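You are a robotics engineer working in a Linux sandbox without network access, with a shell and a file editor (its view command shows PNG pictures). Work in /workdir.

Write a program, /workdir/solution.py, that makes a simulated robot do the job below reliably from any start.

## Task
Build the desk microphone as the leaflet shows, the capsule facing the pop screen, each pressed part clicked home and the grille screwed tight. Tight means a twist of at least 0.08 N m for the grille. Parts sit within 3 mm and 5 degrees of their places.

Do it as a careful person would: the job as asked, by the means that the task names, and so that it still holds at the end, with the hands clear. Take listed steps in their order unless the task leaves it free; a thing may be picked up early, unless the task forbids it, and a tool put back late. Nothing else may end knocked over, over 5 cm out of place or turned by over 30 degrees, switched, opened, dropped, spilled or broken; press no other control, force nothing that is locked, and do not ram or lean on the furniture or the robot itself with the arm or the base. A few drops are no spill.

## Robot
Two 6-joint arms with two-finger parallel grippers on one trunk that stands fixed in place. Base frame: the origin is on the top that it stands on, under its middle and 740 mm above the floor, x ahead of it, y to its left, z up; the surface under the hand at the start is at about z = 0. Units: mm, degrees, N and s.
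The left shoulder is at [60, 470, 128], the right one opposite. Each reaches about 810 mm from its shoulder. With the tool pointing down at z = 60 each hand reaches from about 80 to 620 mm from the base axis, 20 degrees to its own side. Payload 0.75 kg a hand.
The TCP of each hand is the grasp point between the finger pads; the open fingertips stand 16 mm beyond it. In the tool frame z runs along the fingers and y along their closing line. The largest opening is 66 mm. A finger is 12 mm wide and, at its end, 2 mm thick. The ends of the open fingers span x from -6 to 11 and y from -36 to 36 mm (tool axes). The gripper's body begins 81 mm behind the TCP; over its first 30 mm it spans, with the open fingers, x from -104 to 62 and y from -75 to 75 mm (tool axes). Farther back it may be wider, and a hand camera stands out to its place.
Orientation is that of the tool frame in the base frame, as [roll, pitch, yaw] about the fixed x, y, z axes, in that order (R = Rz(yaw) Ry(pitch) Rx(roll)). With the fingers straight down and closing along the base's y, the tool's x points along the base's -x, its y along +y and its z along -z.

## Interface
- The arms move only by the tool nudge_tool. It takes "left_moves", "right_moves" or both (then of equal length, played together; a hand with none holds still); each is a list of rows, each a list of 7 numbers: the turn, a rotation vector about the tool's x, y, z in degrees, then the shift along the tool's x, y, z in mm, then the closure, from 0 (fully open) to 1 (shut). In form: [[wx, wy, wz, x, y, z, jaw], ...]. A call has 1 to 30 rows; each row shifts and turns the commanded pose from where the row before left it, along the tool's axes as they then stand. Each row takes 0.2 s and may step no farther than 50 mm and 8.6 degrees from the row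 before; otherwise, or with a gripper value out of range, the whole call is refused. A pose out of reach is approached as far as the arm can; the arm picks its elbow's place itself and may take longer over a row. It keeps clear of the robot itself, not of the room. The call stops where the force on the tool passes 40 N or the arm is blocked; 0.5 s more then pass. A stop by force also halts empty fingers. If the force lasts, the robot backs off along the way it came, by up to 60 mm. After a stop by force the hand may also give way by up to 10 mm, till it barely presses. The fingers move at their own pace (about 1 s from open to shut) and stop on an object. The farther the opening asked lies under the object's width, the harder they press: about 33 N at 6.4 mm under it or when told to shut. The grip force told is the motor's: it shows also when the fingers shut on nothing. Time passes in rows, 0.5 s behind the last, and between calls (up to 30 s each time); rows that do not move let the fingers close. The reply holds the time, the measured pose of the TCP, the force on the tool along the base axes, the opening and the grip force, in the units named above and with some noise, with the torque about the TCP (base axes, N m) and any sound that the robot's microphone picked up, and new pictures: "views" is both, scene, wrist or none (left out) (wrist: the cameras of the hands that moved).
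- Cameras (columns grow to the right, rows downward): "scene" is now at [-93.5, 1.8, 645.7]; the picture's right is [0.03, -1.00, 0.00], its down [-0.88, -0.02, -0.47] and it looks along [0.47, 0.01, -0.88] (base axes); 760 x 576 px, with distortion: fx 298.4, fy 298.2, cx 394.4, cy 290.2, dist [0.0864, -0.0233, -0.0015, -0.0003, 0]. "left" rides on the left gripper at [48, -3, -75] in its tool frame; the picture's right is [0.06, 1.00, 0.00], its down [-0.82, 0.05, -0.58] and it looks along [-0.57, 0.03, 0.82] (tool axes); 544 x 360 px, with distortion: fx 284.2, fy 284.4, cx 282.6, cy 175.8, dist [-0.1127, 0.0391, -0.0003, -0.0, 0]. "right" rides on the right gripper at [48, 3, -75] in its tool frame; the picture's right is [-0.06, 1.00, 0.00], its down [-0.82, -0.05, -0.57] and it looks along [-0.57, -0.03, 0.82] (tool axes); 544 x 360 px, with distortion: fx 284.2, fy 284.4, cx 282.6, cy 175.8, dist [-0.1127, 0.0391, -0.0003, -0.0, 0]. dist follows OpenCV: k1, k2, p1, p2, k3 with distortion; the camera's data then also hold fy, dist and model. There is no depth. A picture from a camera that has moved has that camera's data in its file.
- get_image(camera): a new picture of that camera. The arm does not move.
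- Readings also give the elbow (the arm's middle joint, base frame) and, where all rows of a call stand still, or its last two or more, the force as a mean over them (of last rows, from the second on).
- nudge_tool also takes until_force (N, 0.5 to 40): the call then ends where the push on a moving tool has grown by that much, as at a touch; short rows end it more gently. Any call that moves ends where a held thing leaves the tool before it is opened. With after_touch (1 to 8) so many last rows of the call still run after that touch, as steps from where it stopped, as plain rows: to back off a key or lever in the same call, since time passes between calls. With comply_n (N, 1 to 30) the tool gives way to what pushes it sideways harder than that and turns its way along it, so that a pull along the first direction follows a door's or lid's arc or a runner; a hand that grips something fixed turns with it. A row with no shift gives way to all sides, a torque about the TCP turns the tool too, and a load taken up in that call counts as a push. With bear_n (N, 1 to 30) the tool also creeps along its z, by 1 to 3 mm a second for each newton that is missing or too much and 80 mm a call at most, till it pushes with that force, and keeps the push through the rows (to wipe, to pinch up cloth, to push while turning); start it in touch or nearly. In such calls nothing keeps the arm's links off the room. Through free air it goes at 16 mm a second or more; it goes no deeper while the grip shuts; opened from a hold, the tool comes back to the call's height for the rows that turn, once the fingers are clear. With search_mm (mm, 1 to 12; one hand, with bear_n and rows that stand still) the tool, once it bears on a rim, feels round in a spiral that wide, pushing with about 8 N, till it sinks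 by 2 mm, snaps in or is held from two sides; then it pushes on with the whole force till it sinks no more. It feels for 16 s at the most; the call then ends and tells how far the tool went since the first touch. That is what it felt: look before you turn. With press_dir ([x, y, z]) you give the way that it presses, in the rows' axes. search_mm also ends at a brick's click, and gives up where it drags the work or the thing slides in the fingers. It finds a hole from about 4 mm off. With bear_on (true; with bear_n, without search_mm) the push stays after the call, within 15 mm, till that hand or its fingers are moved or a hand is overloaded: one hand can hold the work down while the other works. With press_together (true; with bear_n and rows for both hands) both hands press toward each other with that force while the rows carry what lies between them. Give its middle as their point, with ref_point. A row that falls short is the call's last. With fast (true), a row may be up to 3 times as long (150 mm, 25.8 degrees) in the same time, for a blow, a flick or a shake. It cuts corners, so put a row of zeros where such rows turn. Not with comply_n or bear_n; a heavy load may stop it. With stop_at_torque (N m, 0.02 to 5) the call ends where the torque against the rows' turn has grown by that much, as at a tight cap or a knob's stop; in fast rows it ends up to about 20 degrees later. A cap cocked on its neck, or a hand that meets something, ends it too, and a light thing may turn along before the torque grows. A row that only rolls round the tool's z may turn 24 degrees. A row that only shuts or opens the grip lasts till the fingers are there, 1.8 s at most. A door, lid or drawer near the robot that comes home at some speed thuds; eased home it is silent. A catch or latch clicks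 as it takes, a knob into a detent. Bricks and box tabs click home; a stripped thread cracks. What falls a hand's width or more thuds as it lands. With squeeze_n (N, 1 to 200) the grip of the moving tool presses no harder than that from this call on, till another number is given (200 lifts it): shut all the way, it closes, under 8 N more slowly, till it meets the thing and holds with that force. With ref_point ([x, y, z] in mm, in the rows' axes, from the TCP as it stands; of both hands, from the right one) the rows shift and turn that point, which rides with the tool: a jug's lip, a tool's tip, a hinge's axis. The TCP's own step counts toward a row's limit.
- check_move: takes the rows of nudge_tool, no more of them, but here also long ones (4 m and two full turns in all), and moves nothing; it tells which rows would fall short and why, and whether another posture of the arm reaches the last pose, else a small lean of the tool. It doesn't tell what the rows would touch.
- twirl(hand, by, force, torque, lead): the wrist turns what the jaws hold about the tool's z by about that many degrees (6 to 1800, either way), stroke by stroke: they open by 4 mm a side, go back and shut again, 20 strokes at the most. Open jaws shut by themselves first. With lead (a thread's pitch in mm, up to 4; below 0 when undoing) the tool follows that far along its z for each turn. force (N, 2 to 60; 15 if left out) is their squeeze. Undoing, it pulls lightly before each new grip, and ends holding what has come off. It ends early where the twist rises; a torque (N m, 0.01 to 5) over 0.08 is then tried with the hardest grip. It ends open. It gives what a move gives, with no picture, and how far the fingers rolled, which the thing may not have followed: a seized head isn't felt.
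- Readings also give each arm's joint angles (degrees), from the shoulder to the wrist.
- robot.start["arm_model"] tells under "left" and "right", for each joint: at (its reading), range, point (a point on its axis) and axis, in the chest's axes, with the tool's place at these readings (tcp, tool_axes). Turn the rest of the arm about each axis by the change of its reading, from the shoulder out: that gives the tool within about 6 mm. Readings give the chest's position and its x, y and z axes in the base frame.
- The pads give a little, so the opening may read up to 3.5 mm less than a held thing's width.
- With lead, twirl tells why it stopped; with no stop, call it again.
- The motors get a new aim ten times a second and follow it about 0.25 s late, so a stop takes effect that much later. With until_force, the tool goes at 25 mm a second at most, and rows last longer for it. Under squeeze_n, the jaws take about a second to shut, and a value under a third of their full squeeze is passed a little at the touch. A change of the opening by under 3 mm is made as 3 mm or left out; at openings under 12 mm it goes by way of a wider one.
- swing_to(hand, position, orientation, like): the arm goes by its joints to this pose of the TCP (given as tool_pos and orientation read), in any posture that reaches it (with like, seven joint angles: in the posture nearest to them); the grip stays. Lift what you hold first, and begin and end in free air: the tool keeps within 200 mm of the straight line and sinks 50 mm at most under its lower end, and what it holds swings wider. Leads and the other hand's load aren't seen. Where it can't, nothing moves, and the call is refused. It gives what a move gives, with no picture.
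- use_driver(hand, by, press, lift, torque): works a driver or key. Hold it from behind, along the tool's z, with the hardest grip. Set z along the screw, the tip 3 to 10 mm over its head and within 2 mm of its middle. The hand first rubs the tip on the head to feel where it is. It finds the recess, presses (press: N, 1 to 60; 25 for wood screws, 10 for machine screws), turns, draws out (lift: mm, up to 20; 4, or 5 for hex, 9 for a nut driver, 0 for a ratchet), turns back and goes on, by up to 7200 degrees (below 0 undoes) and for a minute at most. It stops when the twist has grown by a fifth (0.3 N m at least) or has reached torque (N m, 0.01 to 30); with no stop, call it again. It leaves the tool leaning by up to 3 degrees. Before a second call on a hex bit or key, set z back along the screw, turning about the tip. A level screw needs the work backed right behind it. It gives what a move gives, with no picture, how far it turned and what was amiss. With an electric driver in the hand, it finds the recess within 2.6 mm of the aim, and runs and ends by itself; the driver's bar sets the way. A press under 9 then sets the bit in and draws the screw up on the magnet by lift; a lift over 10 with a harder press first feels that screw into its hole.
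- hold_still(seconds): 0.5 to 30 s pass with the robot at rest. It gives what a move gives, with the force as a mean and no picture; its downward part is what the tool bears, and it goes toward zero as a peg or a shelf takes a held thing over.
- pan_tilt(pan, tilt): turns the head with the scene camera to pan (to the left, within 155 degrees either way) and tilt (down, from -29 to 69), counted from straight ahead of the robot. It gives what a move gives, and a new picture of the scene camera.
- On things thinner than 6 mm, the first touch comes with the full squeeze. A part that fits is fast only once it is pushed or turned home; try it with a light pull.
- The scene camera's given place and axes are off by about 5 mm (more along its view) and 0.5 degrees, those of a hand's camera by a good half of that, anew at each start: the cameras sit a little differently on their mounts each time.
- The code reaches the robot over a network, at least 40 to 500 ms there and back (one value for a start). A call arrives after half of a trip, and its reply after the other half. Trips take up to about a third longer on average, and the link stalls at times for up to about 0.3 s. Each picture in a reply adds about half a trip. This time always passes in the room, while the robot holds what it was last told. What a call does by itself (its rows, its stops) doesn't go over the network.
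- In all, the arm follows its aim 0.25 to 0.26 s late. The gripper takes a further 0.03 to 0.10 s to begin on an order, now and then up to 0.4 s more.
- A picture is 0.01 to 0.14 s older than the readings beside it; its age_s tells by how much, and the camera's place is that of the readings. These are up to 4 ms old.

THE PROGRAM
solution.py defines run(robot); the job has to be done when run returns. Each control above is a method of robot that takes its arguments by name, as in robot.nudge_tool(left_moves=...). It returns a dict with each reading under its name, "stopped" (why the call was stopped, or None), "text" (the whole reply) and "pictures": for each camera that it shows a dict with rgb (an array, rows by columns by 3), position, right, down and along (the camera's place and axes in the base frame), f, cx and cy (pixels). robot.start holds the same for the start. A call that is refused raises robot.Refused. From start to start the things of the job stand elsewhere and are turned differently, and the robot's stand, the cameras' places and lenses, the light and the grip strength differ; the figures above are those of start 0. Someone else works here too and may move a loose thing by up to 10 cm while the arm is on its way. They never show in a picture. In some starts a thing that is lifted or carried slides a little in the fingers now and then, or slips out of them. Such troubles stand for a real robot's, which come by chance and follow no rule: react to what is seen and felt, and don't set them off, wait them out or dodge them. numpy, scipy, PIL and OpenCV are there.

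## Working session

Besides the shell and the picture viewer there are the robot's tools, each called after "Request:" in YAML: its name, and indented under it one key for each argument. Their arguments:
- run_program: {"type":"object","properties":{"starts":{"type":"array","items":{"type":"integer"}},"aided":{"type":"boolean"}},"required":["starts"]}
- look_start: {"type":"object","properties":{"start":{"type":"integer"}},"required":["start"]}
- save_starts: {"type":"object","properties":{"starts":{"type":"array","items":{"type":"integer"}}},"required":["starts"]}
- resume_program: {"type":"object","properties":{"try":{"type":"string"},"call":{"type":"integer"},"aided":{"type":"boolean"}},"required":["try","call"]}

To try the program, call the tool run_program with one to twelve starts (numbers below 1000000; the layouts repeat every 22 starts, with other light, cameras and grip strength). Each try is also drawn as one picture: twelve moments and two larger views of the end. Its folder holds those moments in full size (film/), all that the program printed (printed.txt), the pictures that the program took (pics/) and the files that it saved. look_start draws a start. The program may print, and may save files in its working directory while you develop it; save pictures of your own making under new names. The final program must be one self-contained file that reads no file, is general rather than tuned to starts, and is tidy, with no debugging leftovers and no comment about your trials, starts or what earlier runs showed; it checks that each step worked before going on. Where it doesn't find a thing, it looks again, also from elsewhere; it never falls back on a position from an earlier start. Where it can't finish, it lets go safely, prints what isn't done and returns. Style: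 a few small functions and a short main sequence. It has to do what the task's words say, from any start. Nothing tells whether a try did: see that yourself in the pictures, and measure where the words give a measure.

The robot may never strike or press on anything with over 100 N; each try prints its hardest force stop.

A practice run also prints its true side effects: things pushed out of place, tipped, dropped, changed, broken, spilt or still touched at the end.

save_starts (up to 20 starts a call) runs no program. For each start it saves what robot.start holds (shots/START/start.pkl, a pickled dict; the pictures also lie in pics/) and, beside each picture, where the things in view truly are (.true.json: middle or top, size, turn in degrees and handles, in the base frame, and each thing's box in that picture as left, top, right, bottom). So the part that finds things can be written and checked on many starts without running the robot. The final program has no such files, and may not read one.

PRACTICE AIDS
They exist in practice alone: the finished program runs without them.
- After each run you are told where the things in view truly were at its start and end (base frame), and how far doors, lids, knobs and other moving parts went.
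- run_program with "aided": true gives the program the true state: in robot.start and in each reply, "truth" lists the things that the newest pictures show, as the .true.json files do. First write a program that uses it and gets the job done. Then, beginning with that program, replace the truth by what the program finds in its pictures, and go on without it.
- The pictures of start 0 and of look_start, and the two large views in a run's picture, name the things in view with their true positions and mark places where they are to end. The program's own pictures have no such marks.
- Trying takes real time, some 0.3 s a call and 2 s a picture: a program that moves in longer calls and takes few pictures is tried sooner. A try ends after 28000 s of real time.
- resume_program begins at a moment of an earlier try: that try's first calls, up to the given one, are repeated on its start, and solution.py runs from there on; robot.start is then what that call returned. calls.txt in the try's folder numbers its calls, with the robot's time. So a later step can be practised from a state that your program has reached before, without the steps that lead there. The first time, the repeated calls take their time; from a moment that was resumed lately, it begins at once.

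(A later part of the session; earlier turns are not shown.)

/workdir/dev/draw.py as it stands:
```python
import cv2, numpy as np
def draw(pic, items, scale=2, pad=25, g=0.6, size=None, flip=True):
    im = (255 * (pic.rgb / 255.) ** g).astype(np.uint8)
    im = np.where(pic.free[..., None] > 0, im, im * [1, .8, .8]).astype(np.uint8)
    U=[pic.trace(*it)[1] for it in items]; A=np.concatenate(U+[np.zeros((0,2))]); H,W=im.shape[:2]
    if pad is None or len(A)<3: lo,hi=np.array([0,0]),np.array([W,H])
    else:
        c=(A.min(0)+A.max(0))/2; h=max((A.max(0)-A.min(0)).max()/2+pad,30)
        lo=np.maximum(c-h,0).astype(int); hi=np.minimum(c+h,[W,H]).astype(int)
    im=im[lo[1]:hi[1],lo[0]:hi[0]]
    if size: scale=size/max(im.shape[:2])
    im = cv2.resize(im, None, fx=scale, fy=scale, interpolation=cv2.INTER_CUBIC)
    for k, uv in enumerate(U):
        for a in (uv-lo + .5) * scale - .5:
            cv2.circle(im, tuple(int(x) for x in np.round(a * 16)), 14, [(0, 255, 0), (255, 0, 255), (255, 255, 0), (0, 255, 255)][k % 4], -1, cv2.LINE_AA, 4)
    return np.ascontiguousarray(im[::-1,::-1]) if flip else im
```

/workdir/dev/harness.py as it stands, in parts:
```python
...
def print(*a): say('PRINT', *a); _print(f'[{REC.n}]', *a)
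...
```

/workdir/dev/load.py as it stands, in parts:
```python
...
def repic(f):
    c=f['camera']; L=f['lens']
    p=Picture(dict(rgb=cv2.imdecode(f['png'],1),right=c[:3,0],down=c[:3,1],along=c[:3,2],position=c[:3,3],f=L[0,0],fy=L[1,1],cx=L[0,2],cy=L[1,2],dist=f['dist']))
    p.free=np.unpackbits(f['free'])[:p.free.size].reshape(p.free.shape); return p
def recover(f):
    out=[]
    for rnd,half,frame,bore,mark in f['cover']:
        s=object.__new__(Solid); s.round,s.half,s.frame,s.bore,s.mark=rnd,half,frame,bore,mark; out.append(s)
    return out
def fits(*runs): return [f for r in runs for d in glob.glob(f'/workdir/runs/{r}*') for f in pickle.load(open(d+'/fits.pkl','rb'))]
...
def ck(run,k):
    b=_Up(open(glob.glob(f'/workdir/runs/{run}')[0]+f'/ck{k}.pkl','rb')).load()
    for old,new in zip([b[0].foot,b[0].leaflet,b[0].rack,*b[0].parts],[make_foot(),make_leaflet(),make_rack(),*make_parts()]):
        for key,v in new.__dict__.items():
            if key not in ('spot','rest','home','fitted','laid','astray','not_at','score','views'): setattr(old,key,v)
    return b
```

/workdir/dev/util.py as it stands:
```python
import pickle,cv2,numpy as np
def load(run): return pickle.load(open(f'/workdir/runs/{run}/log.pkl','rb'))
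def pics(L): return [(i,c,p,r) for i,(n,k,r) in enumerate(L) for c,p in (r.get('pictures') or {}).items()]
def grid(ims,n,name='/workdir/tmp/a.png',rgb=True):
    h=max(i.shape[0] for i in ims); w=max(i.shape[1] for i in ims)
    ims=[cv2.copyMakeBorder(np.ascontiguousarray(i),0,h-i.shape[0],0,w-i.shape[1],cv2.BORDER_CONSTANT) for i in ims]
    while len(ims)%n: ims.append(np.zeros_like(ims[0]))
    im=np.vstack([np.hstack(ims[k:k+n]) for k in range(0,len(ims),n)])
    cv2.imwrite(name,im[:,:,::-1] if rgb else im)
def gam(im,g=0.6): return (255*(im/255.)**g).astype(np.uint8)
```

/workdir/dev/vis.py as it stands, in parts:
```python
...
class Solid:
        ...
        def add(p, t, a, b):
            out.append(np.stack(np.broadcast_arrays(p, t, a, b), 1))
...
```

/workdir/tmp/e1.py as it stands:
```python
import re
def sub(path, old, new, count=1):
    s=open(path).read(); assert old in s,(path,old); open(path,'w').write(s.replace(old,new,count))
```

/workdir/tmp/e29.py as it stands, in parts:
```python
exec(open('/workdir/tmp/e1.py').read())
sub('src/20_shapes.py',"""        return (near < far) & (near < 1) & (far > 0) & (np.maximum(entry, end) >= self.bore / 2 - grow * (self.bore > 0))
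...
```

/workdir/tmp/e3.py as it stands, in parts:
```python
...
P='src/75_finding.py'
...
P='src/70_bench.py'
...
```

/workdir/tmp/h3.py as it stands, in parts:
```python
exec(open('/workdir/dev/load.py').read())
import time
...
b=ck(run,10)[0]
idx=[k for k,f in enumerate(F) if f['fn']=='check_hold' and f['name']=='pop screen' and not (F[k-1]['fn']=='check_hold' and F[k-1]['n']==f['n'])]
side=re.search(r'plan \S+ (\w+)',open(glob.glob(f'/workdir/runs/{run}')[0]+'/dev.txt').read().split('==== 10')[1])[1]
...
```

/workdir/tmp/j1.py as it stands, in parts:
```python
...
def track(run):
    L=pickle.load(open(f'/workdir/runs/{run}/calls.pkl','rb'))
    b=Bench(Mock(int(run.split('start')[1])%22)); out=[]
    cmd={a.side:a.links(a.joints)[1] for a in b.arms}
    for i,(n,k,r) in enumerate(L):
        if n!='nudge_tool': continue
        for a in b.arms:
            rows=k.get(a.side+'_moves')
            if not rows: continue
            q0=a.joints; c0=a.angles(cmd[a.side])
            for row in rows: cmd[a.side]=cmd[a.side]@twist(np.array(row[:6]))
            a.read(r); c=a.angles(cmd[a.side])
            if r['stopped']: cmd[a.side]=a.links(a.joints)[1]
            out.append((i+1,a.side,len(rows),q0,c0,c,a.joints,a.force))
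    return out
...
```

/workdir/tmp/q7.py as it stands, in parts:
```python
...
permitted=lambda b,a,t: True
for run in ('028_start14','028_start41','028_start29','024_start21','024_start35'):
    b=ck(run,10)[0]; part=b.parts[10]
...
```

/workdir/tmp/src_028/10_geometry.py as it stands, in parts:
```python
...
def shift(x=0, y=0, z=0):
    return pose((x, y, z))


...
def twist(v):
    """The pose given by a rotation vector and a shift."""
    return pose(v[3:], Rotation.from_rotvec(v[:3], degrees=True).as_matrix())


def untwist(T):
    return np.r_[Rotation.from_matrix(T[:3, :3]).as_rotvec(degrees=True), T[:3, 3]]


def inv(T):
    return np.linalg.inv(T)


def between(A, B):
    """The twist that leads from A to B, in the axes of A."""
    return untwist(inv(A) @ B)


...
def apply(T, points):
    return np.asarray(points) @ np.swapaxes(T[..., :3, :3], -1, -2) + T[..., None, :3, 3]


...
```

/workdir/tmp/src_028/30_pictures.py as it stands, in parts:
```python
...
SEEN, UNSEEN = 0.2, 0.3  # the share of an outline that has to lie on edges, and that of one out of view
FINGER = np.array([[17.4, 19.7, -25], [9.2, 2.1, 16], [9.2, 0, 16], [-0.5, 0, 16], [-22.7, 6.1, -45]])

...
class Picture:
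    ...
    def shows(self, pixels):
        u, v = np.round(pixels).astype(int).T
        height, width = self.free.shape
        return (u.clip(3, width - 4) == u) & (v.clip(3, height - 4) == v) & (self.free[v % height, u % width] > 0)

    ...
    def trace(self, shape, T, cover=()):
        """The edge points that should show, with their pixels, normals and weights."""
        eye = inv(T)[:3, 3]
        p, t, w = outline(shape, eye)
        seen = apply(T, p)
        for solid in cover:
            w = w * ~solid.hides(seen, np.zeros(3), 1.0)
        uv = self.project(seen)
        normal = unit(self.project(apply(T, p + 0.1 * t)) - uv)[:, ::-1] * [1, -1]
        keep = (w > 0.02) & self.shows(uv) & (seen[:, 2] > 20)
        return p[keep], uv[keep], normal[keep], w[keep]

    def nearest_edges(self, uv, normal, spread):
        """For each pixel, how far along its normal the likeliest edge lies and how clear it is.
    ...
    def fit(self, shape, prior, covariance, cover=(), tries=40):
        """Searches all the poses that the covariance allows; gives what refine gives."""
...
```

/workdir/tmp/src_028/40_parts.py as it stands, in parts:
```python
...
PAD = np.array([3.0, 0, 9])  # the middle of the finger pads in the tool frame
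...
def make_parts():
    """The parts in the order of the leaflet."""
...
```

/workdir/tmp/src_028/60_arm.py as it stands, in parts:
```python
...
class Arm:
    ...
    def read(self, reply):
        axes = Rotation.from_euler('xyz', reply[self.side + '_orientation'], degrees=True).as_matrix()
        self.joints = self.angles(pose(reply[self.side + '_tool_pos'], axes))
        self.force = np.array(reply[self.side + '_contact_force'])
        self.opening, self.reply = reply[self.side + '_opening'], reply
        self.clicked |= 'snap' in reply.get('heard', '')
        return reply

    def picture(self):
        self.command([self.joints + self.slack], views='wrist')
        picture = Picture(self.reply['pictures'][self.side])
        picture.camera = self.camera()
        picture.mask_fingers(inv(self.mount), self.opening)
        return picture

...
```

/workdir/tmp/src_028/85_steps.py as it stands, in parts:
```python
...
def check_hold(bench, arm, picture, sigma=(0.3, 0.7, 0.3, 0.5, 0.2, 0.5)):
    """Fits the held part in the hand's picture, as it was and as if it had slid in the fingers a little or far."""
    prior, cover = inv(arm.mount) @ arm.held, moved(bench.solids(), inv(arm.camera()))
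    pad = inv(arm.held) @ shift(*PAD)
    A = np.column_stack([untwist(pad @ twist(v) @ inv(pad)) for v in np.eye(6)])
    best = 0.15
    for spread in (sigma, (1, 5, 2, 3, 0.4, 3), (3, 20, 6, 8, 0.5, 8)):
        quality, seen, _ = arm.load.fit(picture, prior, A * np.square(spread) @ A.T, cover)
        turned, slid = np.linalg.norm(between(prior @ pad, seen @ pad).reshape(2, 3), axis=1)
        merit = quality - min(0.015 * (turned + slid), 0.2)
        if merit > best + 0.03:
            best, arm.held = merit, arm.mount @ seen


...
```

View /workdir/tmp/a.png

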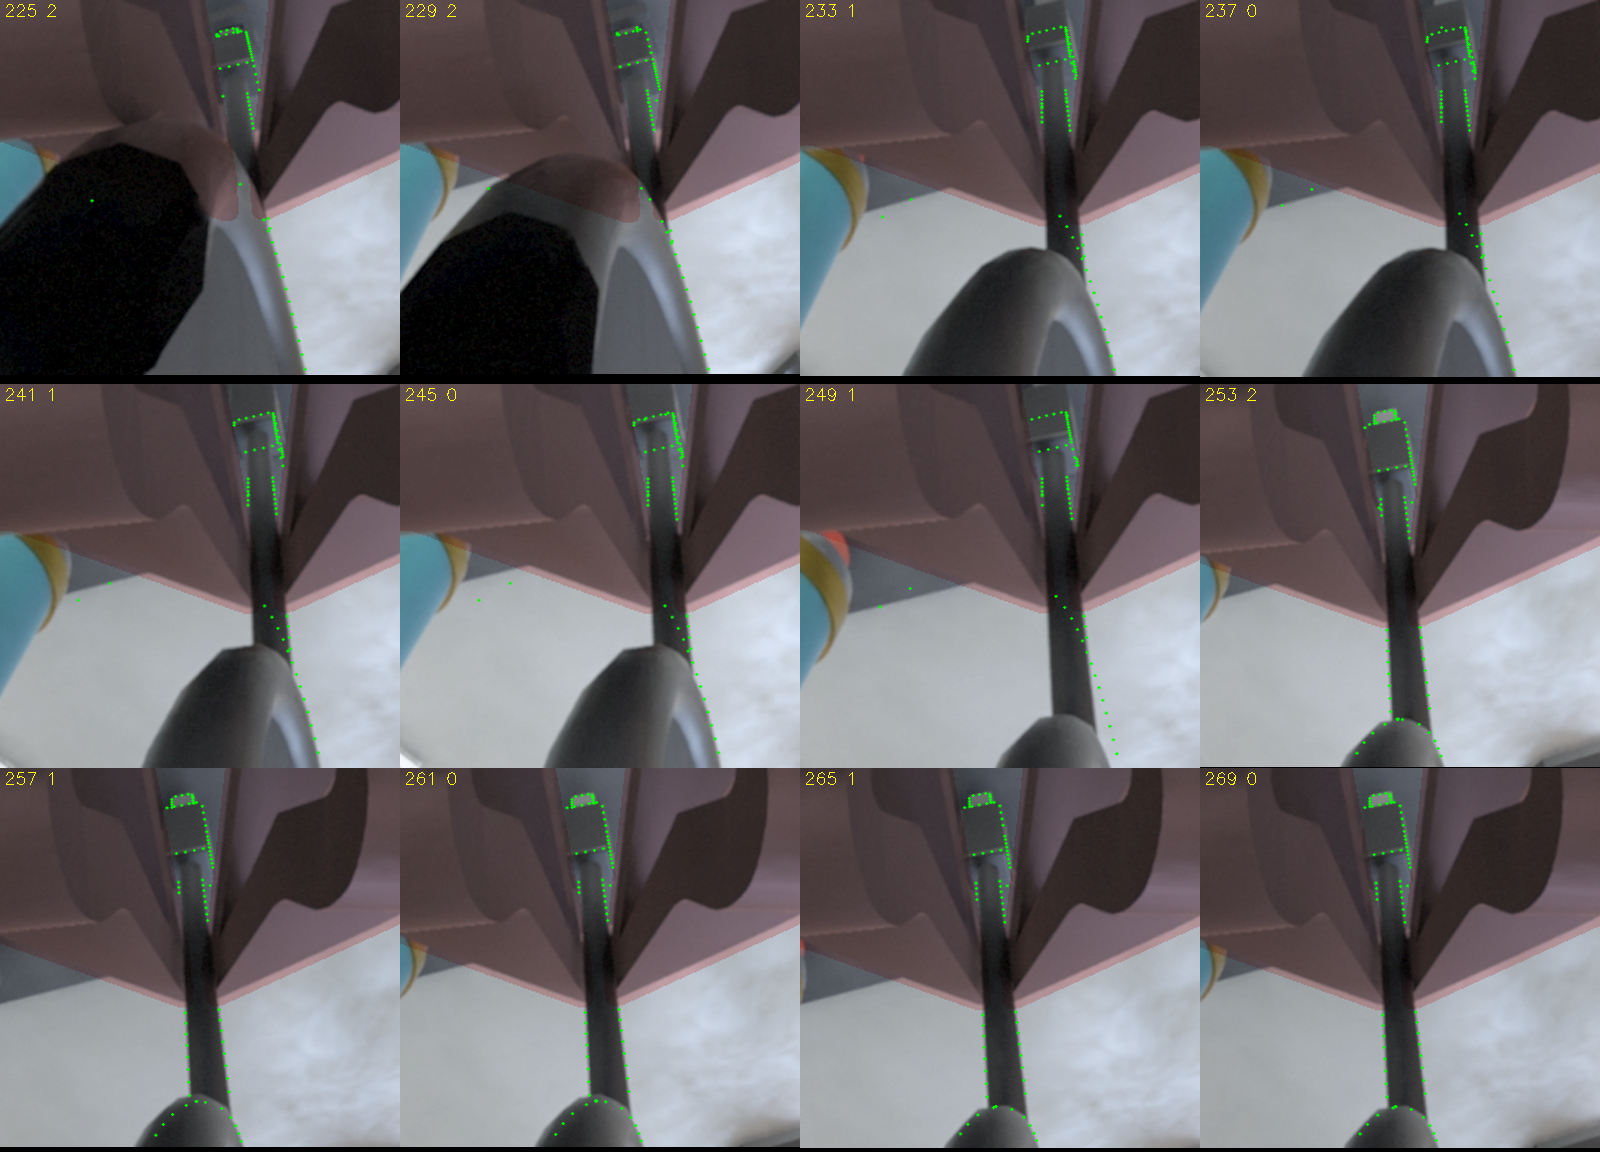

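```bash
cd /workdir; cat > tmp/ed1.py <<'E'
exec(open('/workdir/tmp/e1.py').read())
sub('/workdir/src/30_pictures.py',"""        keep = (w > 0.02) & self.shows(uv) & (seen[:, 2] > 20)
        return p[keep], uv[keep], normal[keep], w[keep]
""","""        keep = (w > 0.02) & self.shows(uv) & (seen[:, 2] > 20)
        w = w * np.clip(NEAR / seen[:, 2], 1, None)
        return p[keep], uv[keep], normal[keep], w[keep]
""")
sub('/workdir/src/30_pictures.py',"FINGER = np","NEAR = 80\nFINGER = np")
E
python3 tmp/ed1.py; python3 - <<'E'
exec(open('/workdir/dev/load.py').read())
F=fits('028_start14'); P={p.name:p for p in make_parts()}
seen=set()
for k,f in enumerate(F):
    if f['fn']=='check_hold' and f['name'] not in seen:
        seen.add(f['name']); pic=repic(f); p=pic.trace(P[f['name']].shape,f['out'][1],recover(f))[0]
        if len(p): print(f['name'],np.percentile(apply(f['out'][1],p)[:,2],[0,10,50,90,100]).round())
E
sed -i 's/^CAP=.*/CAP=float(sys.argv[2]); NEAR=float(sys.argv[3])/' tmp/h3.py; python3 tmp/h3.py 028_start14 0.15 110 | sed 's/np.float64//g'
```

```text
gain knob [80. 81. 90. 94. 96.]
stem tube [ 74.  75.  83.  98. 102.]
rubber damper [ 83.  85.  94. 102. 104.]
bottom cup [ 77.  79.  93. 100. 102.]
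circuit board [ 79.  79.  88. 111. 117.]
brass band [ 80.  83.  92. 108. 111.]
body sleeve [ 66.  68.  92. 119. 124.]
capsule deck [ 72.  75.  83.  95. 100.]
capsule [ 77.  80.  97. 111. 114.]
grille [ 73.  74.  99. 111. 114.]
pop screen [ 22.  32.  75. 132. 146.]
220 0 [((0.6), 86, 0), ((0.6), 86, 1), ((0.59), 86, 1), ((0.53), 86, 3), ((0.44), 58, 18)] [-0. -0. -0.  0.  0.  0.]
225 3 [((0.11), 106, 0), ((0.25), 54, 11), ((0.42), 66, 9), ((0.52), 74, 19), ((0.33), 71, 23)] [ -3.   1.   1. -14.   0.   7.]
229 2 [((0.4), 81, 0), ((0.49), 79, 3), ((0.55), 83, 3), ((0.34), 66, 14), ((0.47), 54, 19)] [ -2.  -0.   0. -14.   0.   7.]
233 2 [((0.13), 68, 0), ((0.34), 74, 4), ((0.47), 125, 15), ((0.3), 78, 18), ((0.45), 108, 15)] [ -1. -12.   1. -12.   0.   2.]
237 0 [((0.48), 127, 0), ((0.48), 128, 1), ((0.5), 125, 3), ((0.42), 95, 19), ((0.47), 119, 11)] [ -1. -12.   1. -12.  -0.   2.]
241 2 [((0.25), 119, 0), ((0.47), 123, 5), ((0.54), 129, 5), ((0.4), 122, 12), ((0.51), 129, 7)] [ -3. -14.   2. -12.  -0.  -0.]
245 0 [((0.54), 128, 0), ((0.54), 128, 0), ((0.54), 127, 0), ((0.38), 111, 16), ((0.34), 93, 15)] [ -3. -14.   1. -12.  -0.  -0.]
249 2 [((0.21), 118, 0), ((0.45), 96, 11), ((0.51), 103, 11), ((0.23), 93, 17), ((0.46), 84, 18)] [ -4. -14.   1.  -2.  -0.  -3.]
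253 0 [((0.51), 103, 0), ((0.53), 104, 1), ((0.53), 105, 1), ((0.31), 119, 17), ((0.53), 70, 13)] [ -4. -14.   1.  -2.   0.  -3.]
257 1 [((0.49), 101, 1), ((0.57), 101, 2), ((0.61), 102, 3), ((0.34), 73, 24), ((0.59), 96, 7)] [ -4. -12.   1.  -2.   0.  -3.]
261 0 [((0.61), 100, 0), ((0.63), 102, 1), ((0.64), 99, 1), ((0.33), 120, 24), ((0.53), 67, 14)] [ -4. -12.   1.  -2.   0.  -3.]
265 1 [((0.42), 96, 1), ((0.52), 99, 3), ((0.52), 99, 3), ((0.35), 92, 11), ((0.56), 53, 22)] [ -4. -14.   1.  -2.   0.  -3.]
269 4 [((0.51), 100, 0), ((0.54), 99, 0), ((0.55), 99, 1), ((0.34), 67, 30), ((0.58), 100, 2)] [ -5. -13.   1.  -1.   0.  -4.]
```

View /workdir/tmp/a.png

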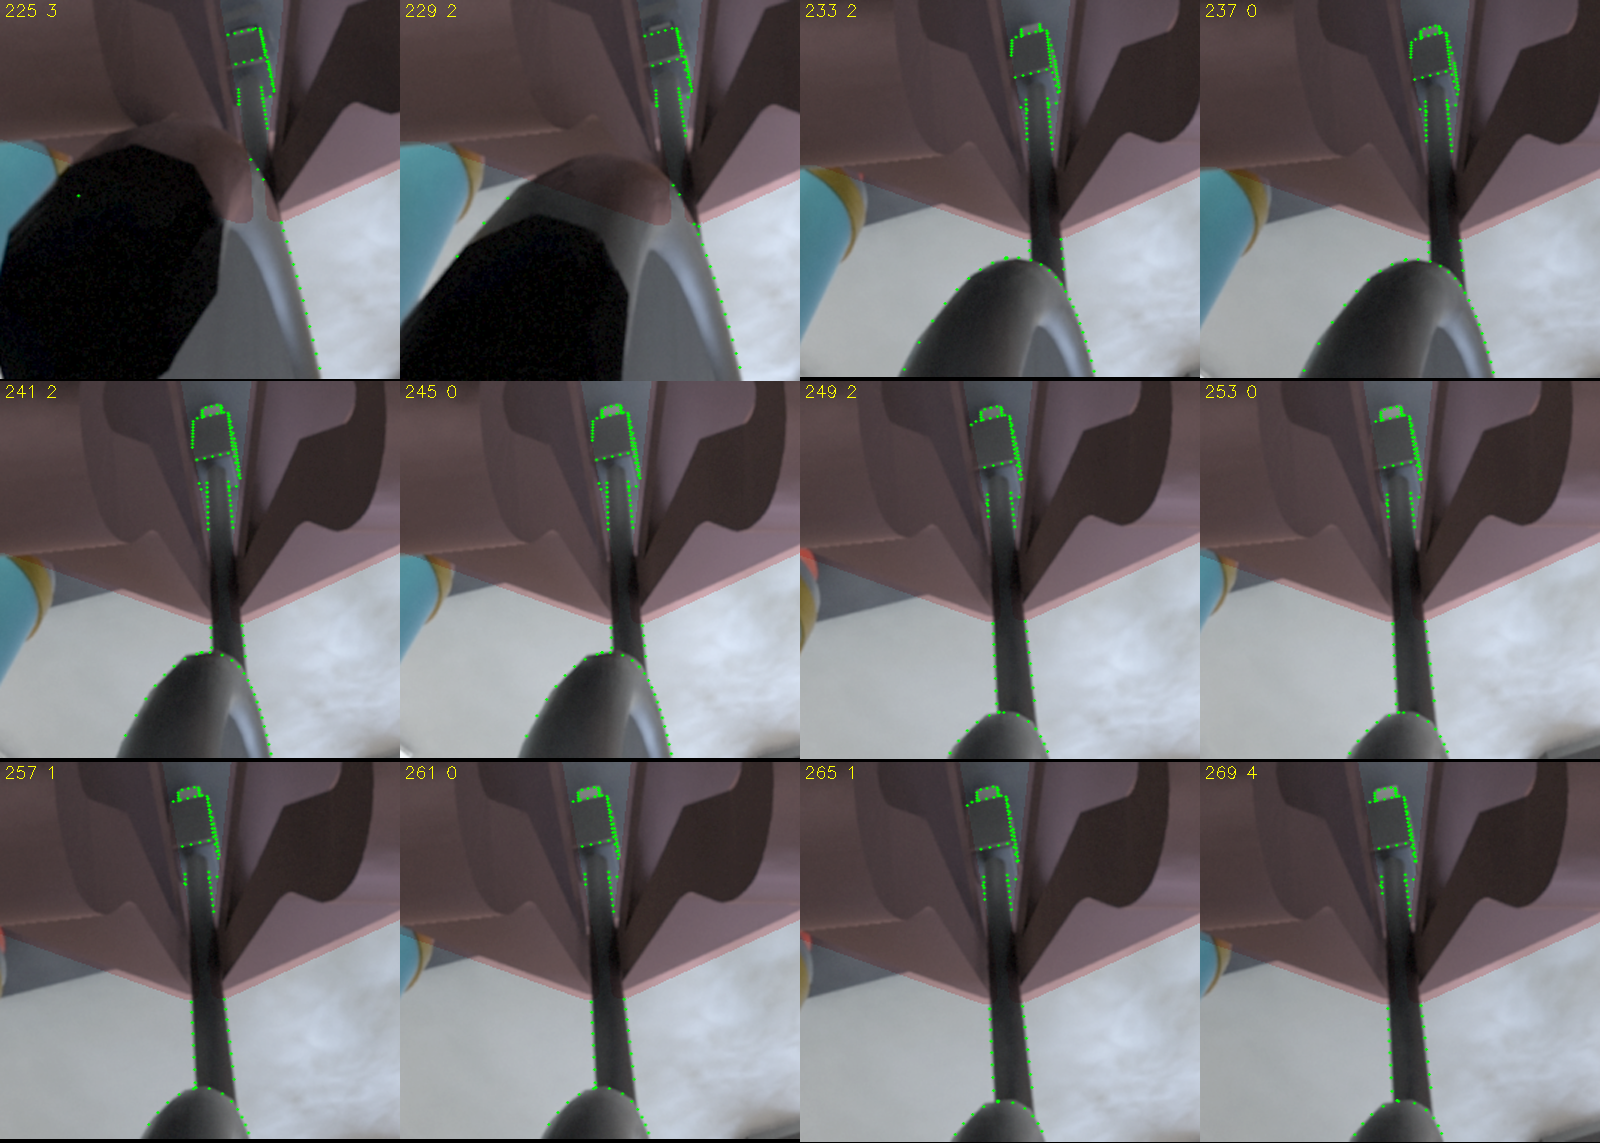

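```bash
cd /workdir; cat > tmp/ed2.py <<'E'
exec(open('/workdir/tmp/e1.py').read())
sub('/workdir/src/30_pictures.py',"NEAR = 80\n","")
sub('/workdir/src/30_pictures.py',"""        w = w * np.clip(NEAR / seen[:, 2], 1, None)
        return p[keep], uv[keep], normal[keep], w[keep]
""","""        return p[keep], uv[keep], normal[keep], w[keep] * np.maximum(105 / seen[keep, 2], 1)
""")
sub('/workdir/src/30_pictures.py','''"""The edge points that should show, with their pixels, normals and weights."""''','''"""The edge points that should show, with their pixels, normals and weights; very near ones count more."""''')
sub('/workdir/src/85_steps.py',"""    best = 0.15
    for spread in (sigma, (1, 5, 2, 3, 0.4, 3), (3, 20, 6, 8, 0.5, 8)):
        quality, seen, _ = arm.load.fit(picture, prior, A * np.square(spread) @ A.T, cover)
        turned, slid = np.linalg.norm(between(prior @ pad, seen @ pad).reshape(2, 3), axis=1)
        merit = quality - min(0.015 * (turned + slid), 0.2)
        if merit > best + 0.03:
            best, arm.held = merit, arm.mount @ seen
""","""    best, little, far = 0.15, (1, 5, 2, 3, 0.4, 3), (6, 20, 5, 7, 0.5, 7)
    for spread, along in ((sigma, 0), (little, 0), (far, 0), (far, -14), (far, 14)):
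        if spread is far and best > 0.55:
            return
        quality, seen, _ = arm.load.fit(picture, prior @ shift(z=along), A * np.square(spread) @ A.T, cover)
        turned, slid = np.linalg.norm(between(prior @ pad, seen @ pad).reshape(2, 3), axis=1)
        merit = quality - min(0.015 * (turned + slid), 0.17)
        if merit > best + 0.03:
            best, arm.held = merit, arm.mount @ seen
""")
E
python3 tmp/ed2.py; cat > tmp/h4.py <<'E'
exec(open('/workdir/dev/load.py').read())
from types import SimpleNamespace as NS
P={p.name:p for p in make_parts()}
out=[]
for run in sys.argv[2:]:
    F=fits(run); b=ck(run,int(sorted(glob.glob(f'/workdir/runs/{run}/ck*.pkl'))[0].split('ck')[-1][:-4]))[0]
    for k,f in enumerate(F):
        if f['fn']!='check_hold' or (F[k-1]['fn']=='check_hold' and F[k-1]['n']==f['n']): continue
        g=F[k:k+3]; pic=repic(f); cv=recover(f)
        # side from the camera's lens
        txt=None
        mounts=[a.mount for a in b.arms]
        C=pickle.load(open(f'/workdir/runs/{run}/calls.pkl','rb')) if k<12 or 'C' not in globals() or Crun!=run else C; Crun=run
        side=[s for s in ('left','right') if s+'_moves' in C[f['n']-1][1]][0]
        mount=mounts[side=='right']; prior=f['prior']; pad=inv(mount@prior)@shift(*PAD)
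        best,old=.15,prior
        for h in g:
            q,seen,_=h['out']; j=np.linalg.norm(between(prior@pad,seen@pad).reshape(2,3),axis=1).sum(); m=q-min(.015*j,.2)
            if m>best+.03: best,old=m,seen
        cam=f['camera']
        arm=NS(mount=mount,held=mount@prior,load=P[f['name']],camera=lambda:np.eye(4))
        first=np.sqrt(np.diag(f['cov']))[:3].max()>1.2
        check_hold(NS(solids=lambda:cv),arm,pic,*([(1, 0.7, 2.5, 1, 0.5, 0.7)] if first else []))
        new=inv(mount)@arm.held; d=between(old,new)
        if len(P[f['name']].turns)>2: d[2]=0
        if np.linalg.norm(d[:3])>3 or np.linalg.norm(d[3:])>2:
            print(run,k,f['name'],round(best,2),d.round(0),'from prior',between(prior,new).round(0),flush=True)
            a=draw(pic,[(P[f['name']].shape,old,cv)],size=300,pad=20); c=draw(pic,[(P[f['name']].shape,new,cv)],size=300,pad=20)
            cv2.putText(a,f'{run[4:]} {k} old',(4,16),0,.5,(255,255,0),1); out+=[a,c]
pickle.dump(out,open(f'/workdir/tmp/h4_{sys.argv[1]}.pkl','wb'))
E
(OMP_NUM_THREADS=1 python3 tmp/h4.py a 028_start28 028_start20 028_start29 028_start30 028_start31 028_start41 > tmp/h4a.txt 2>&1 &
OMP_NUM_THREADS=1 python3 tmp/h4.py b 028_start32 028_start44 028_start45 028_start46 028_start18 024_start26 024_start16 > tmp/h4b.txt 2>&1; wait); cat tmp/h4a.txt tmp/h4b.txt
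```

```text
028_start31 175 capsule 0.41 [ 1.  3. -2. -2.  0. -0.] from prior [-1.  3. -1.  2. -0. -0.]
028_start41 89 circuit board 0.45 [  1.  30.  -1. -29.   1.   0.] from prior [  0.  31.  -0. -31.   0.  -1.]
024_start26 95 circuit board 0.58 [-2.  0.  0. -0. -2.  0.] from prior [ 1. -0. -0.  0.  0.  1.]
024_start26 268 pop screen 0.4 [-0. -0.  8.  0. -1. -1.] from prior [-0. -0.  8.  1. -1. -1.]
024_start26 271 pop screen 0.5 [ 8.  2.  4. -3. 11.  6.] from prior [ 8. -2.  1.  3. 14.  7.]
024_start26 275 pop screen 0.45 [ 2. -0.  3. -0.  3.  0.] from prior [ 4. -4. -1.  6.  8.  1.]
024_start26 279 pop screen 0.47 [ 3.  1.  2. -1.  5.  3.] from prior [ 3. -2.  1.  3.  6.  1.]
024_start26 283 pop screen 0.53 [  7.   2.  -1.  -3.  12. -12.] from prior [  7.   2.  -1.  -3.  12. -12.]
024_start26 287 pop screen 0.49 [  9.   2.  -1.  -4.  15. -10.] from prior [  8.   0.  -2.   0.  15. -11.]
024_start26 295 pop screen 0.55 [ 4.  1.  0. -1.  5. -1.] from prior [ 4. -1. -1.  2.  6. -1.]
024_start26 307 pop screen 0.55 [-1. -1.  0.  1. -2. -0.] from prior [-0. -1. -0.  1.  0.  0.]
024_start26 327 pop screen 0.53 [  6.   3.  -1.  -4.   9. -15.] from prior [  7.   5.  -1.  -8.  12. -14.]
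024_start26 331 pop screen 0.54 [-1. -1. -3.  1. -2.  1.] from prior [  2.   7.  -3. -13.   5.   0.]
```

```bash
cd /workdir; python3 - <<'E'
exec(open('/workdir/dev/load.py').read())
o=pickle.load(open('tmp/h4_a.pkl','rb'))+pickle.load(open('tmp/h4_b.pkl','rb'))
grid(o[:24],6)
E
```

```text
(no output)
```

View /workdir/tmp/a.png

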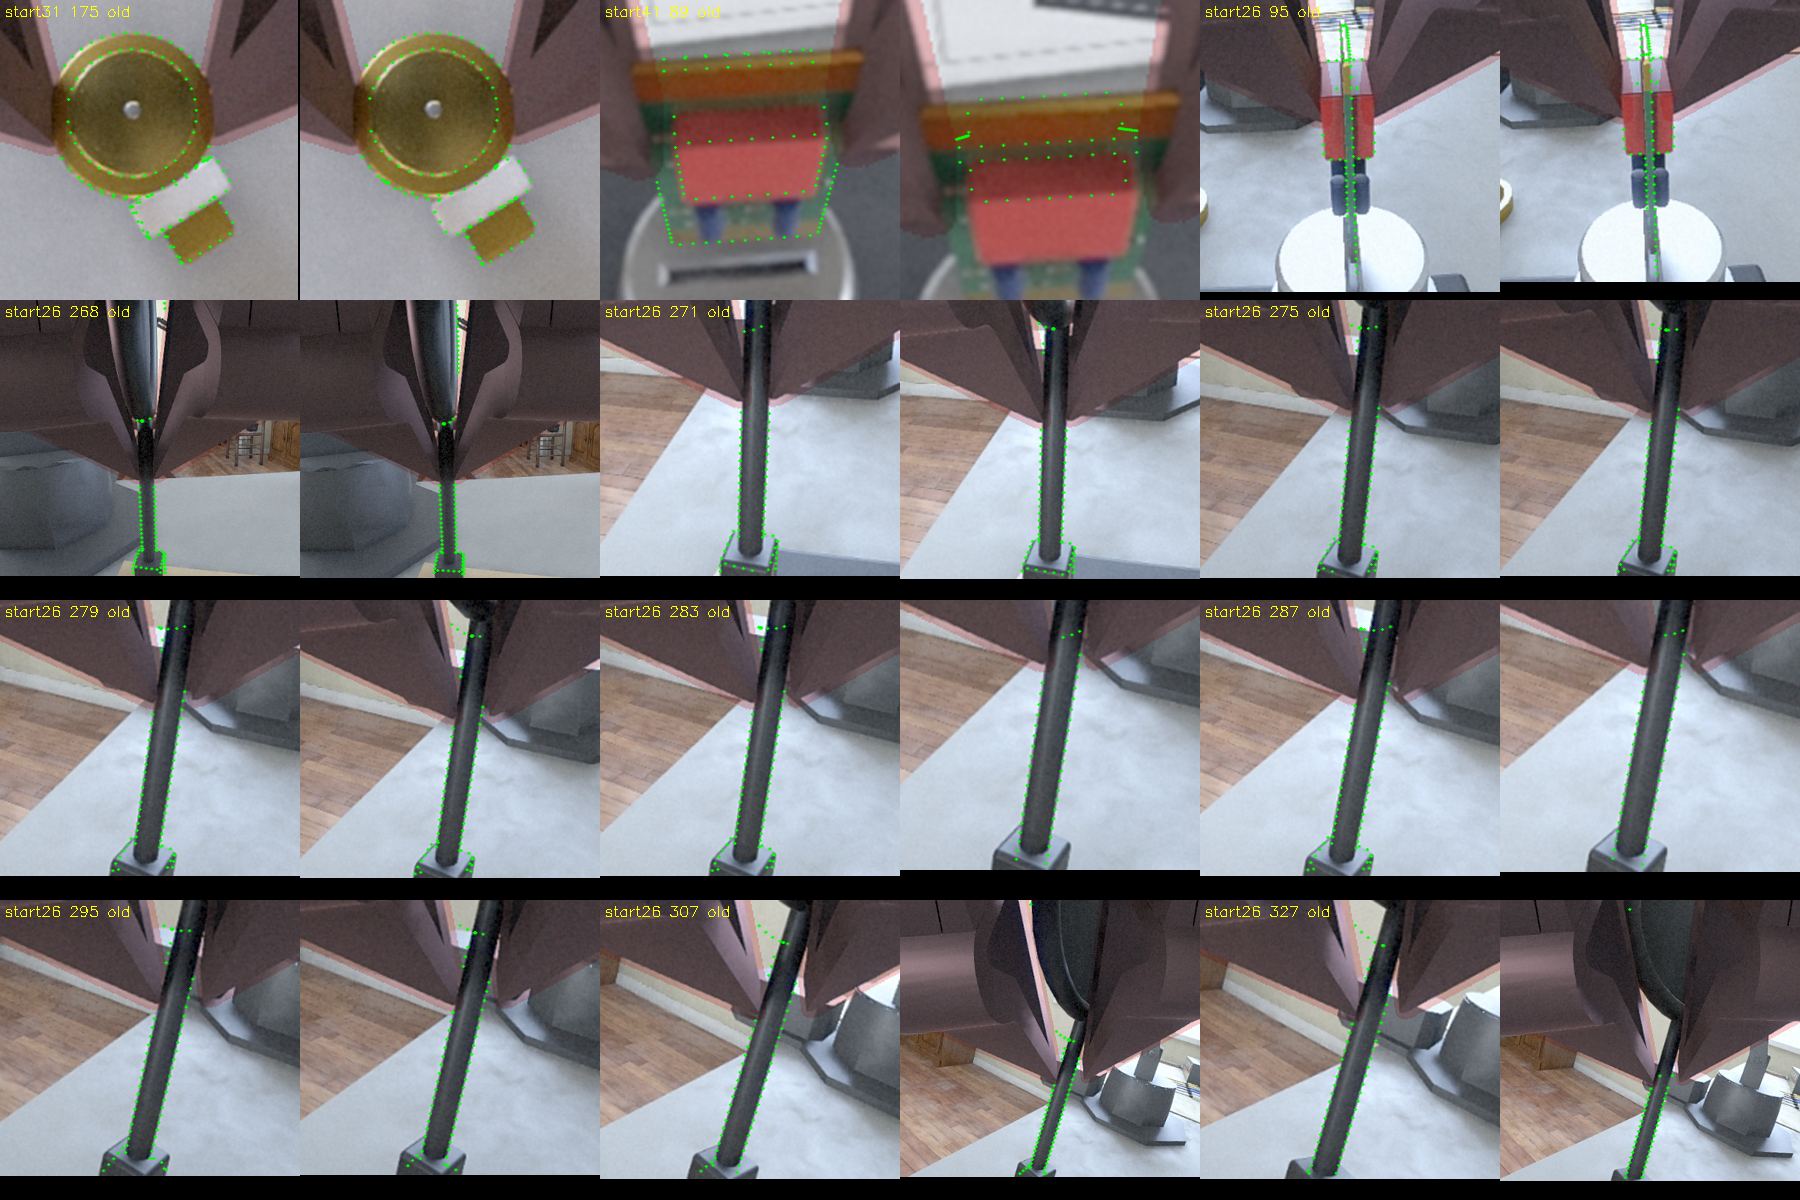

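```bash
cd /workdir; cat > tmp/ed3.py <<'E'
exec(open('/workdir/tmp/e1.py').read())
sub('/workdir/src/85_steps.py',"""        merit = quality - min(0.015 * (turned + slid), 0.17)
""","""        before, after = (picture.trace(arm.load.shape, T, cover)[3].sum() + 5 for T in (prior, seen))
        merit = quality * np.sqrt(min(after / before, 1)) - min(0.015 * (turned + slid), 0.17)
""")
E
python3 tmp/ed3.py
(OMP_NUM_THREADS=1 python3 tmp/h4.py a 028_start14 028_start41 023_start23 028_start30 > tmp/h4a.txt 2>&1 &
OMP_NUM_THREADS=1 python3 tmp/h4.py b 024_start26 024_start15 024_start35 024_start34 024_start21 > tmp/h4b.txt 2>&1; wait); cat tmp/h4a.txt tmp/h4b.txt
```

```text
028_start14 225 pop screen 0.26 [ 9. -0. -5.  1. 11.  2.] from prior [ 8. -1. -4.  1. 10.  1.]
028_start14 229 pop screen 0.27 [  0.   1.  -2.  -0.   4. -14.] from prior [ -0.   0.  -2.  -0.   1. -16.]
028_start14 245 pop screen 0.49 [ 1. -0. -0.  0.  2.  0.] from prior [ 0. -0.  0.  0.  0. -0.]
028_start14 249 pop screen 0.43 [-2.  0.  0. -1. -3.  0.] from prior [-1. -0.  0.  0. -1.  1.]
028_start14 257 pop screen 0.43 [-13.   2.  -5.  -3. -17.   6.] from prior [-13.   2.  -5.  -3. -17.   6.]
028_start14 261 pop screen 0.33 [-11.   1.  -6.  -2. -13.   6.] from prior [-11.   1.  -6.  -2. -13.   6.]
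028_start14 265 pop screen 0.47 [-2.  0.  0. -1. -3.  1.] from prior [-2.  0.  0. -1. -3.  1.]
028_start41 89 circuit board 0.45 [ 1. -3. -1.  3.  1.  0.] from prior [ 0. -1.  0.  1.  0. -2.]
023_start23 94 circuit board 0.55 [ 0.  1.  1. -1.  3. -0.] from prior [ 0.  0. -0. -0.  2. -0.]
023_start23 98 circuit board 0.47 [ 0.  0. -0. -0.  0. 11.] from prior [-11.   0.  -0.   0. -25.  13.]
023_start23 113 circuit board 0.55 [-0.  4.  0. -3. -0.  0.] from prior [-0.  4.  0. -3. -0.  0.]
024_start26 95 circuit board 0.58 [-2.  0.  0. -0. -2.  0.] from prior [ 1. -0. -0.  0.  0.  1.]
024_start26 268 pop screen 0.4 [-0. -0.  8.  0. -1. -1.] from prior [-0. -0.  8.  1. -1. -1.]
024_start26 271 pop screen 0.5 [ 8.  2.  4. -3. 11.  6.] from prior [ 8. -2.  1.  3. 14.  7.]
024_start26 275 pop screen 0.45 [ 2. -0.  3. -0.  3.  0.] from prior [ 4. -4. -1.  6.  8.  1.]
024_start26 279 pop screen 0.47 [ 3.  1.  2. -1.  5.  3.] from prior [ 3. -2.  1.  3.  6.  1.]
024_start26 295 pop screen 0.55 [ 4.  1.  0. -1.  5. -1.] from prior [ 4. -1. -1.  2.  6. -1.]
024_start26 307 pop screen 0.55 [-1. -1.  0.  1. -2. -0.] from prior [-0. -1. -0.  1.  0.  0.]
024_start26 331 pop screen 0.54 [-1. -1. -3.  1. -2.  1.] from prior [  2.   7.  -3. -13.   5.   0.]
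024_start21 84 circuit board 0.53 [ 1.  1. -0. -2.  1. -2.] from prior [ 1.  1. -1. -2.  1. -2.]
```

```bash
cd /workdir; awk '/==== 10/{on=1} on' runs/028_start14/dev.txt | grep "^\[6\(3[89]\|4[0-9]\|5[0-7]\) " | grep -v " fit2" | cut -c1-200; python3 - <<'E'
import pickle,numpy as np
C=pickle.load(open('/workdir/runs/028_start14/calls.pkl','rb'))
for i in range(635,657):
    n,k,r=C[i]
    if n=='nudge_tool': print(i+1,len(k.get('right_moves',[])),r['right_tool_pos'],r['right_joint angles'],r['right_contact_force'],[ (t['centre'],t['tilt'],t['yaw']) for t in r.get('truth') or [] if t['name']=='pop screen'])
E
```

```text
[638 1220]  FIT_ON pop screen
[645 1238]       settle off [ 1.16 -1.36 -0.34] rot [ 0.1 -0.3  0. ] F [0.5 2.5 1.3] op 5.9
[646 1240]       settle off [ 1.8  -0.88 -1.2 ] rot [-0.3 -0.2  0. ] F [-0.1  0.9  1.3] op 5.2
[647 1242]       settle off [1.96 0.78 3.31] rot [-0.3  0.5 -0.2] F [ 0.9 -0.4  4.3] op 5.2
[648 1244]       settle off [-2.72  3.04  4.91] rot [0.5 0.8 0.4] F [-0.4 -0.1  6.5] op 5.2
[649 1247]       settle off [-0.4   1.95  4.45] rot [0.1 0.9 0.1] F [0.2 0.8 7.7] op 5.2
[650 1249]       settle off [0.32 1.33 3.73] rot [-0.2  0.7  0.3] F [-1.6 -0.1  9.6] op 5.2
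[651 1251]       settle off [-0.15  1.45  3.36] rot [ 0.2  0.4 -0.1] F [-1.2  0.8 10.1] op 5.9
[652 1254]       settle off [  0.88  -3.87 -10.01] rot [-0.3 -1.3 -0. ] F [-0.7  0.3  3. ] op 5.9
[652 1254]     press 7.0
[653 1254]       press off [0.08 0.96 7.02] rot [0.  0.3 0.1] F [ 0.3 -0.3  4.7] op 5.9
[654 1255]       press off [0.09 0.8  7.03] rot [ 0.   0.3 -0. ] F [-0.1  3.3  9.5] op 5.9
[655 1256]       press off [0.09 0.6  7.03] rot [ 0.   0.3 -0. ] F [-0.3  4.2 11.9] op 5.9
[656 1257]       press off [-0.28  0.57  6.92] rot [ 0.2  0.3 -0.2] F [ 0.1  3.7 14.3] op 5.9
636 1 [217.7, -273.7, 79.7] [88.0, 11.8, 0.0, 131.6, -49.1, 86.1, -30.9] [-0.2, -0.3, 0.2] [([232.0, -275.0, 109.0], 0, -107.0)]
637 4 [217.4, -275.9, 103.2] [87.9, 7.6, 0.0, 131.1, -48.8, 89.2, -34.9] [0.8, -1.3, -2.6] [([231.0, -277.0, 132.0], 0, -108.0)]
638 1 [217.3, -275.3, 103.6] [87.9, 7.5, 0.0, 131.0, -48.8, 89.2, -35.0] [0.0, -0.2, -2.8] [([231.0, -277.0, 133.0], 0, -108.0)]
640 21 [120.0, 23.9, 122.1] [90.9, 9.3, 0.0, 123.6, -125.6, 24.6, -41.2] [-0.6, -3.1, -0.6] [([121.0, 34.0, 136.0], 1, -9.0)]
641 1 [119.8, 24.8, 121.3] [90.9, 9.5, 0.0, 123.4, -125.6, 24.5, -41.2] [0.0, -3.4, -0.5] [([120.0, 34.0, 135.0], 1, -9.0)]
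642 2 [120.7, 27.1, 122.0] [90.6, 9.9, 0.0, 123.5, -129.3, 25.3, -36.6] [0.4, -2.5, 2.0] [([121.0, 37.0, 136.0], 0, -8.0)]
643 2 [122.4, 25.6, 118.1] [90.3, 10.3, 0.0, 124.2, -131.6, 25.9, -33.7] [2.0, 0.8, 0.7] [([123.0, 35.0, 132.0], 1, -8.0)]
644 1 [122.5, 25.5, 117.4] [90.3, 10.4, 0.0, 124.2, -131.7, 26.0, -33.6] [0.1, 2.1, 2.5] [([123.0, 35.0, 131.0], 1, -8.0)]
645 8 [123.6, 26.5, 115.3] [90.1, 10.8, 0.0, 124.1, -132.8, 26.1, -32.4] [0.5, 2.5, 1.3] [([124.0, 37.0, 129.0], 2, -7.0)]
646 8 [124.0, 26.9, 114.4] [90.2, 11.1, 0.0, 124.0, -132.4, 26.5, -32.6] [-0.1, 0.9, 1.3] [([125.0, 37.0, 128.0], 2, -6.0)]
647 8 [123.5, 27.8, 118.8] [90.5, 10.8, 0.0, 123.9, -132.0, 27.0, -33.3] [0.9, -0.4, 4.3] [([124.0, 37.0, 134.0], 2, -4.0)]
648 8 [120.0, 29.3, 120.4] [90.6, 10.7, 0.0, 123.8, -133.3, 26.7, -31.5] [-0.4, -0.1, 6.5] [([120.0, 38.0, 136.0], 2, -5.0)]
649 8 [121.7, 28.3, 119.9] [90.6, 10.7, 0.0, 124.0, -132.7, 27.2, -32.2] [0.2, 0.8, 7.7] [([122.0, 37.0, 136.0], 3, -5.0)]
650 8 [122.5, 27.9, 119.2] [90.5, 10.7, 0.0, 123.9, -132.2, 27.0, -32.5] [-1.6, -0.1, 9.6] [([124.0, 38.0, 136.0], 6, -6.0)]
651 8 [122.0, 28.4, 118.9] [90.4, 10.7, 0.0, 123.8, -132.9, 26.5, -32.3] [-1.2, 0.8, 10.1] [([123.0, 39.0, 135.0], 10, -8.0)]
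652 8 [123.5, 25.4, 105.7] [90.2, 11.8, 0.0, 124.2, -132.3, 26.2, -32.5] [-0.7, 0.3, 3.0] [([125.0, 36.0, 122.0], 11, -8.0)]
653 1 [123.6, 25.9, 105.7] [90.2, 12.0, 0.0, 124.2, -133.0, 26.5, -31.7] [0.3, -0.3, 4.7] [([125.0, 37.0, 122.0], 12, -8.0)]
654 1 [123.5, 25.8, 105.7] [90.2, 12.0, 0.0, 124.3, -133.1, 26.6, -31.7] [-0.1, 3.3, 9.5] [([125.0, 37.0, 122.0], 12, -8.0)]
655 1 [123.5, 25.6, 105.7] [90.2, 12.0, 0.0, 124.3, -133.0, 26.6, -31.7] [-0.3, 4.2, 11.9] [([125.0, 37.0, 122.0], 12, -8.0)]
656 1 [123.1, 25.6, 105.6] [90.2, 12.0, 0.0, 124.4, -133.3, 26.6, -31.6] [0.1, 3.7, 14.3] [([124.0, 37.0, 122.0], 11, -8.0)]
657 1 [123.3, 25.4, 105.7] [90.2, 11.9, 0.0, 124.4, -133.2, 26.7, -31.7] [0.2, 3.7, 10.3] [([125.0, 37.0, 122.0], 11, -8.0)]
```

```bash
cd /workdir; cat > tmp/h5.py <<'E'
exec(open('/workdir/dev/load.py').read())
import time
F=fits('028_start14'); part=make_parts()[10]; b=ck('028_start14',10)[0]; mount=b.arms[1].mount
def check(prior,picture,cover,hyp):
    pad = inv(mount@prior) @ shift(*PAD)
    A = np.column_stack([untwist(pad @ twist(v) @ inv(pad)) for v in np.eye(6)])
    best,T,info=.15,prior,[]
    for spread,along in hyp:
        q,seen,_=part.fit(picture,prior@shift(z=along),A*np.square(spread)@A.T,cover)
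        before, after = (picture.trace(part.shape, S, cover)[3].sum() + 5 for S in (prior, seen))
        j=np.linalg.norm(between(prior @ pad, seen @ pad).reshape(2, 3), axis=1).sum()
        m=q*np.sqrt(min(after/before,1))-min(.015*j,.17); info.append(f'{q:.2f}/{after:.0f}/{between(prior,seen)[5]:.0f}')
        if m>best+.03: best,T=m,seen
    return T,info
s,l,far=(0.3, 0.7, 0.3, 0.5, 0.2, 0.5),(1,5,2,3,.4,3),(6,20,5,7,.5,7)
l2=(3,4,2,3,.4,3)
H={'A':[(s,0),(l,0),(far,0),(far,-14),(far,14)],'B':[(s,0),(l2,0),(l2,-8),(l2,-16),(l2,-24),(l2,10),(far,0)]}
rng=np.random.default_rng(1)
for k in (225,229):
  f=F[k]; pic=repic(f); cv=recover(f)
  for name,hyp in H.items():
    for r in range(4):
        prior=F[225]['prior']@shift(z=76)@twist(np.random.default_rng(r).normal(size=6)*[.3,.3,.5,.2,.2,.7]*(r>0))@shift(z=-76); t=time.time()
        T,info=check(prior,pic,cv,hyp); print(k,name,between(F[225]['prior'],T).round(0),*info,f'{time.time()-t:.1f}s')
E
python3 tmp/h5.py
```

```text
225 A [ 8. -1. -4.  1. 10.  1.] 0.12/107/-0 0.22/63/0 0.63/63/1 0.50/78/-15 0.35/90/11 2.2s
225 A [ 8. -1. -4.  1. 10. -1.] 0.11/110/-0 0.24/64/0 0.60/53/-1 0.49/52/-13 0.63/46/12 2.1s
225 A [  1.  -0.  -3.   1.   3. -18.] 0.10/106/-0 0.24/62/-0 0.39/67/-1 0.46/86/-19 0.34/85/12 2.0s
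225 A [  1.  -0.  -3.   1.   2. -16.] 0.18/107/0 0.28/56/-0 0.43/86/-4 0.54/74/-15 0.37/74/13 2.0s
225 B [ 8. -1. -4.  1. 10.  1.] 0.12/107/-0 0.54/64/-1 0.49/73/-10 0.54/75/-17 0.46/83/-22 0.24/82/9 0.63/63/1 3.1s
225 B [ 8. -1. -4.  1. 10. -1.] 0.11/110/-0 0.25/63/0 0.50/61/-8 0.48/75/-17 0.42/84/-23 0.21/96/10 0.60/53/-1 2.9s
225 B [  1.  -0.  -4.   1.   4. -16.] 0.10/106/-0 0.42/74/0 0.52/57/-8 0.49/80/-17 0.42/96/-23 0.26/79/8 0.39/67/-1 3.1s
225 B [  1.  -0.  -3.   1.   3. -17.] 0.18/107/0 0.39/71/-0 0.47/63/-9 0.54/75/-16 0.42/84/-23 0.21/99/8 0.43/86/-4 3.1s
229 A [ -0.  -0.  -2.   1.  -1. -14.] 0.17/103/-0 0.35/57/-1 0.46/61/-2 0.47/81/-14 0.45/64/10 2.1s
229 A [ -1.   0.  -2.  -0.  -1. -16.] 0.13/109/-0 0.31/69/-0 0.42/60/-2 0.49/90/-16 0.56/51/14 2.1s
229 A [  2.  -1.  -2.   1.   4. -14.] 0.10/107/-0 0.28/56/-1 0.46/66/1 0.50/76/-15 0.42/49/14 2.0s
229 A [ -0.  -0.  -2.   1.  -1. -14.] 0.21/107/-0 0.30/55/-1 0.46/47/1 0.46/85/-14 0.40/58/12 1.9s
229 B [ 0. -1. -3.  0. -4. -4.] 0.17/103/-0 0.44/82/-4 0.49/82/-10 0.50/84/-15 0.44/86/-22 0.22/82/8 0.46/61/-2 2.8s
229 B [ 4. -2. -4.  2.  6. -1.] 0.13/109/-0 0.43/77/-1 0.47/81/-9 0.44/82/-15 0.41/85/-22 0.23/79/8 0.42/60/-2 2.8s
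229 B [ 5. -1. -4.  1.  7.  0.] 0.10/107/-0 0.41/67/-0 0.41/77/-9 0.44/84/-16 0.40/87/-23 0.28/74/7 0.46/66/1 2.8s
229 B [ -1.  -0.  -1.   1.  -1. -16.] 0.21/107/-0 0.42/74/-1 0.49/82/-9 0.51/90/-15 0.44/73/-23 0.26/86/10 0.46/47/1 2.7s
```

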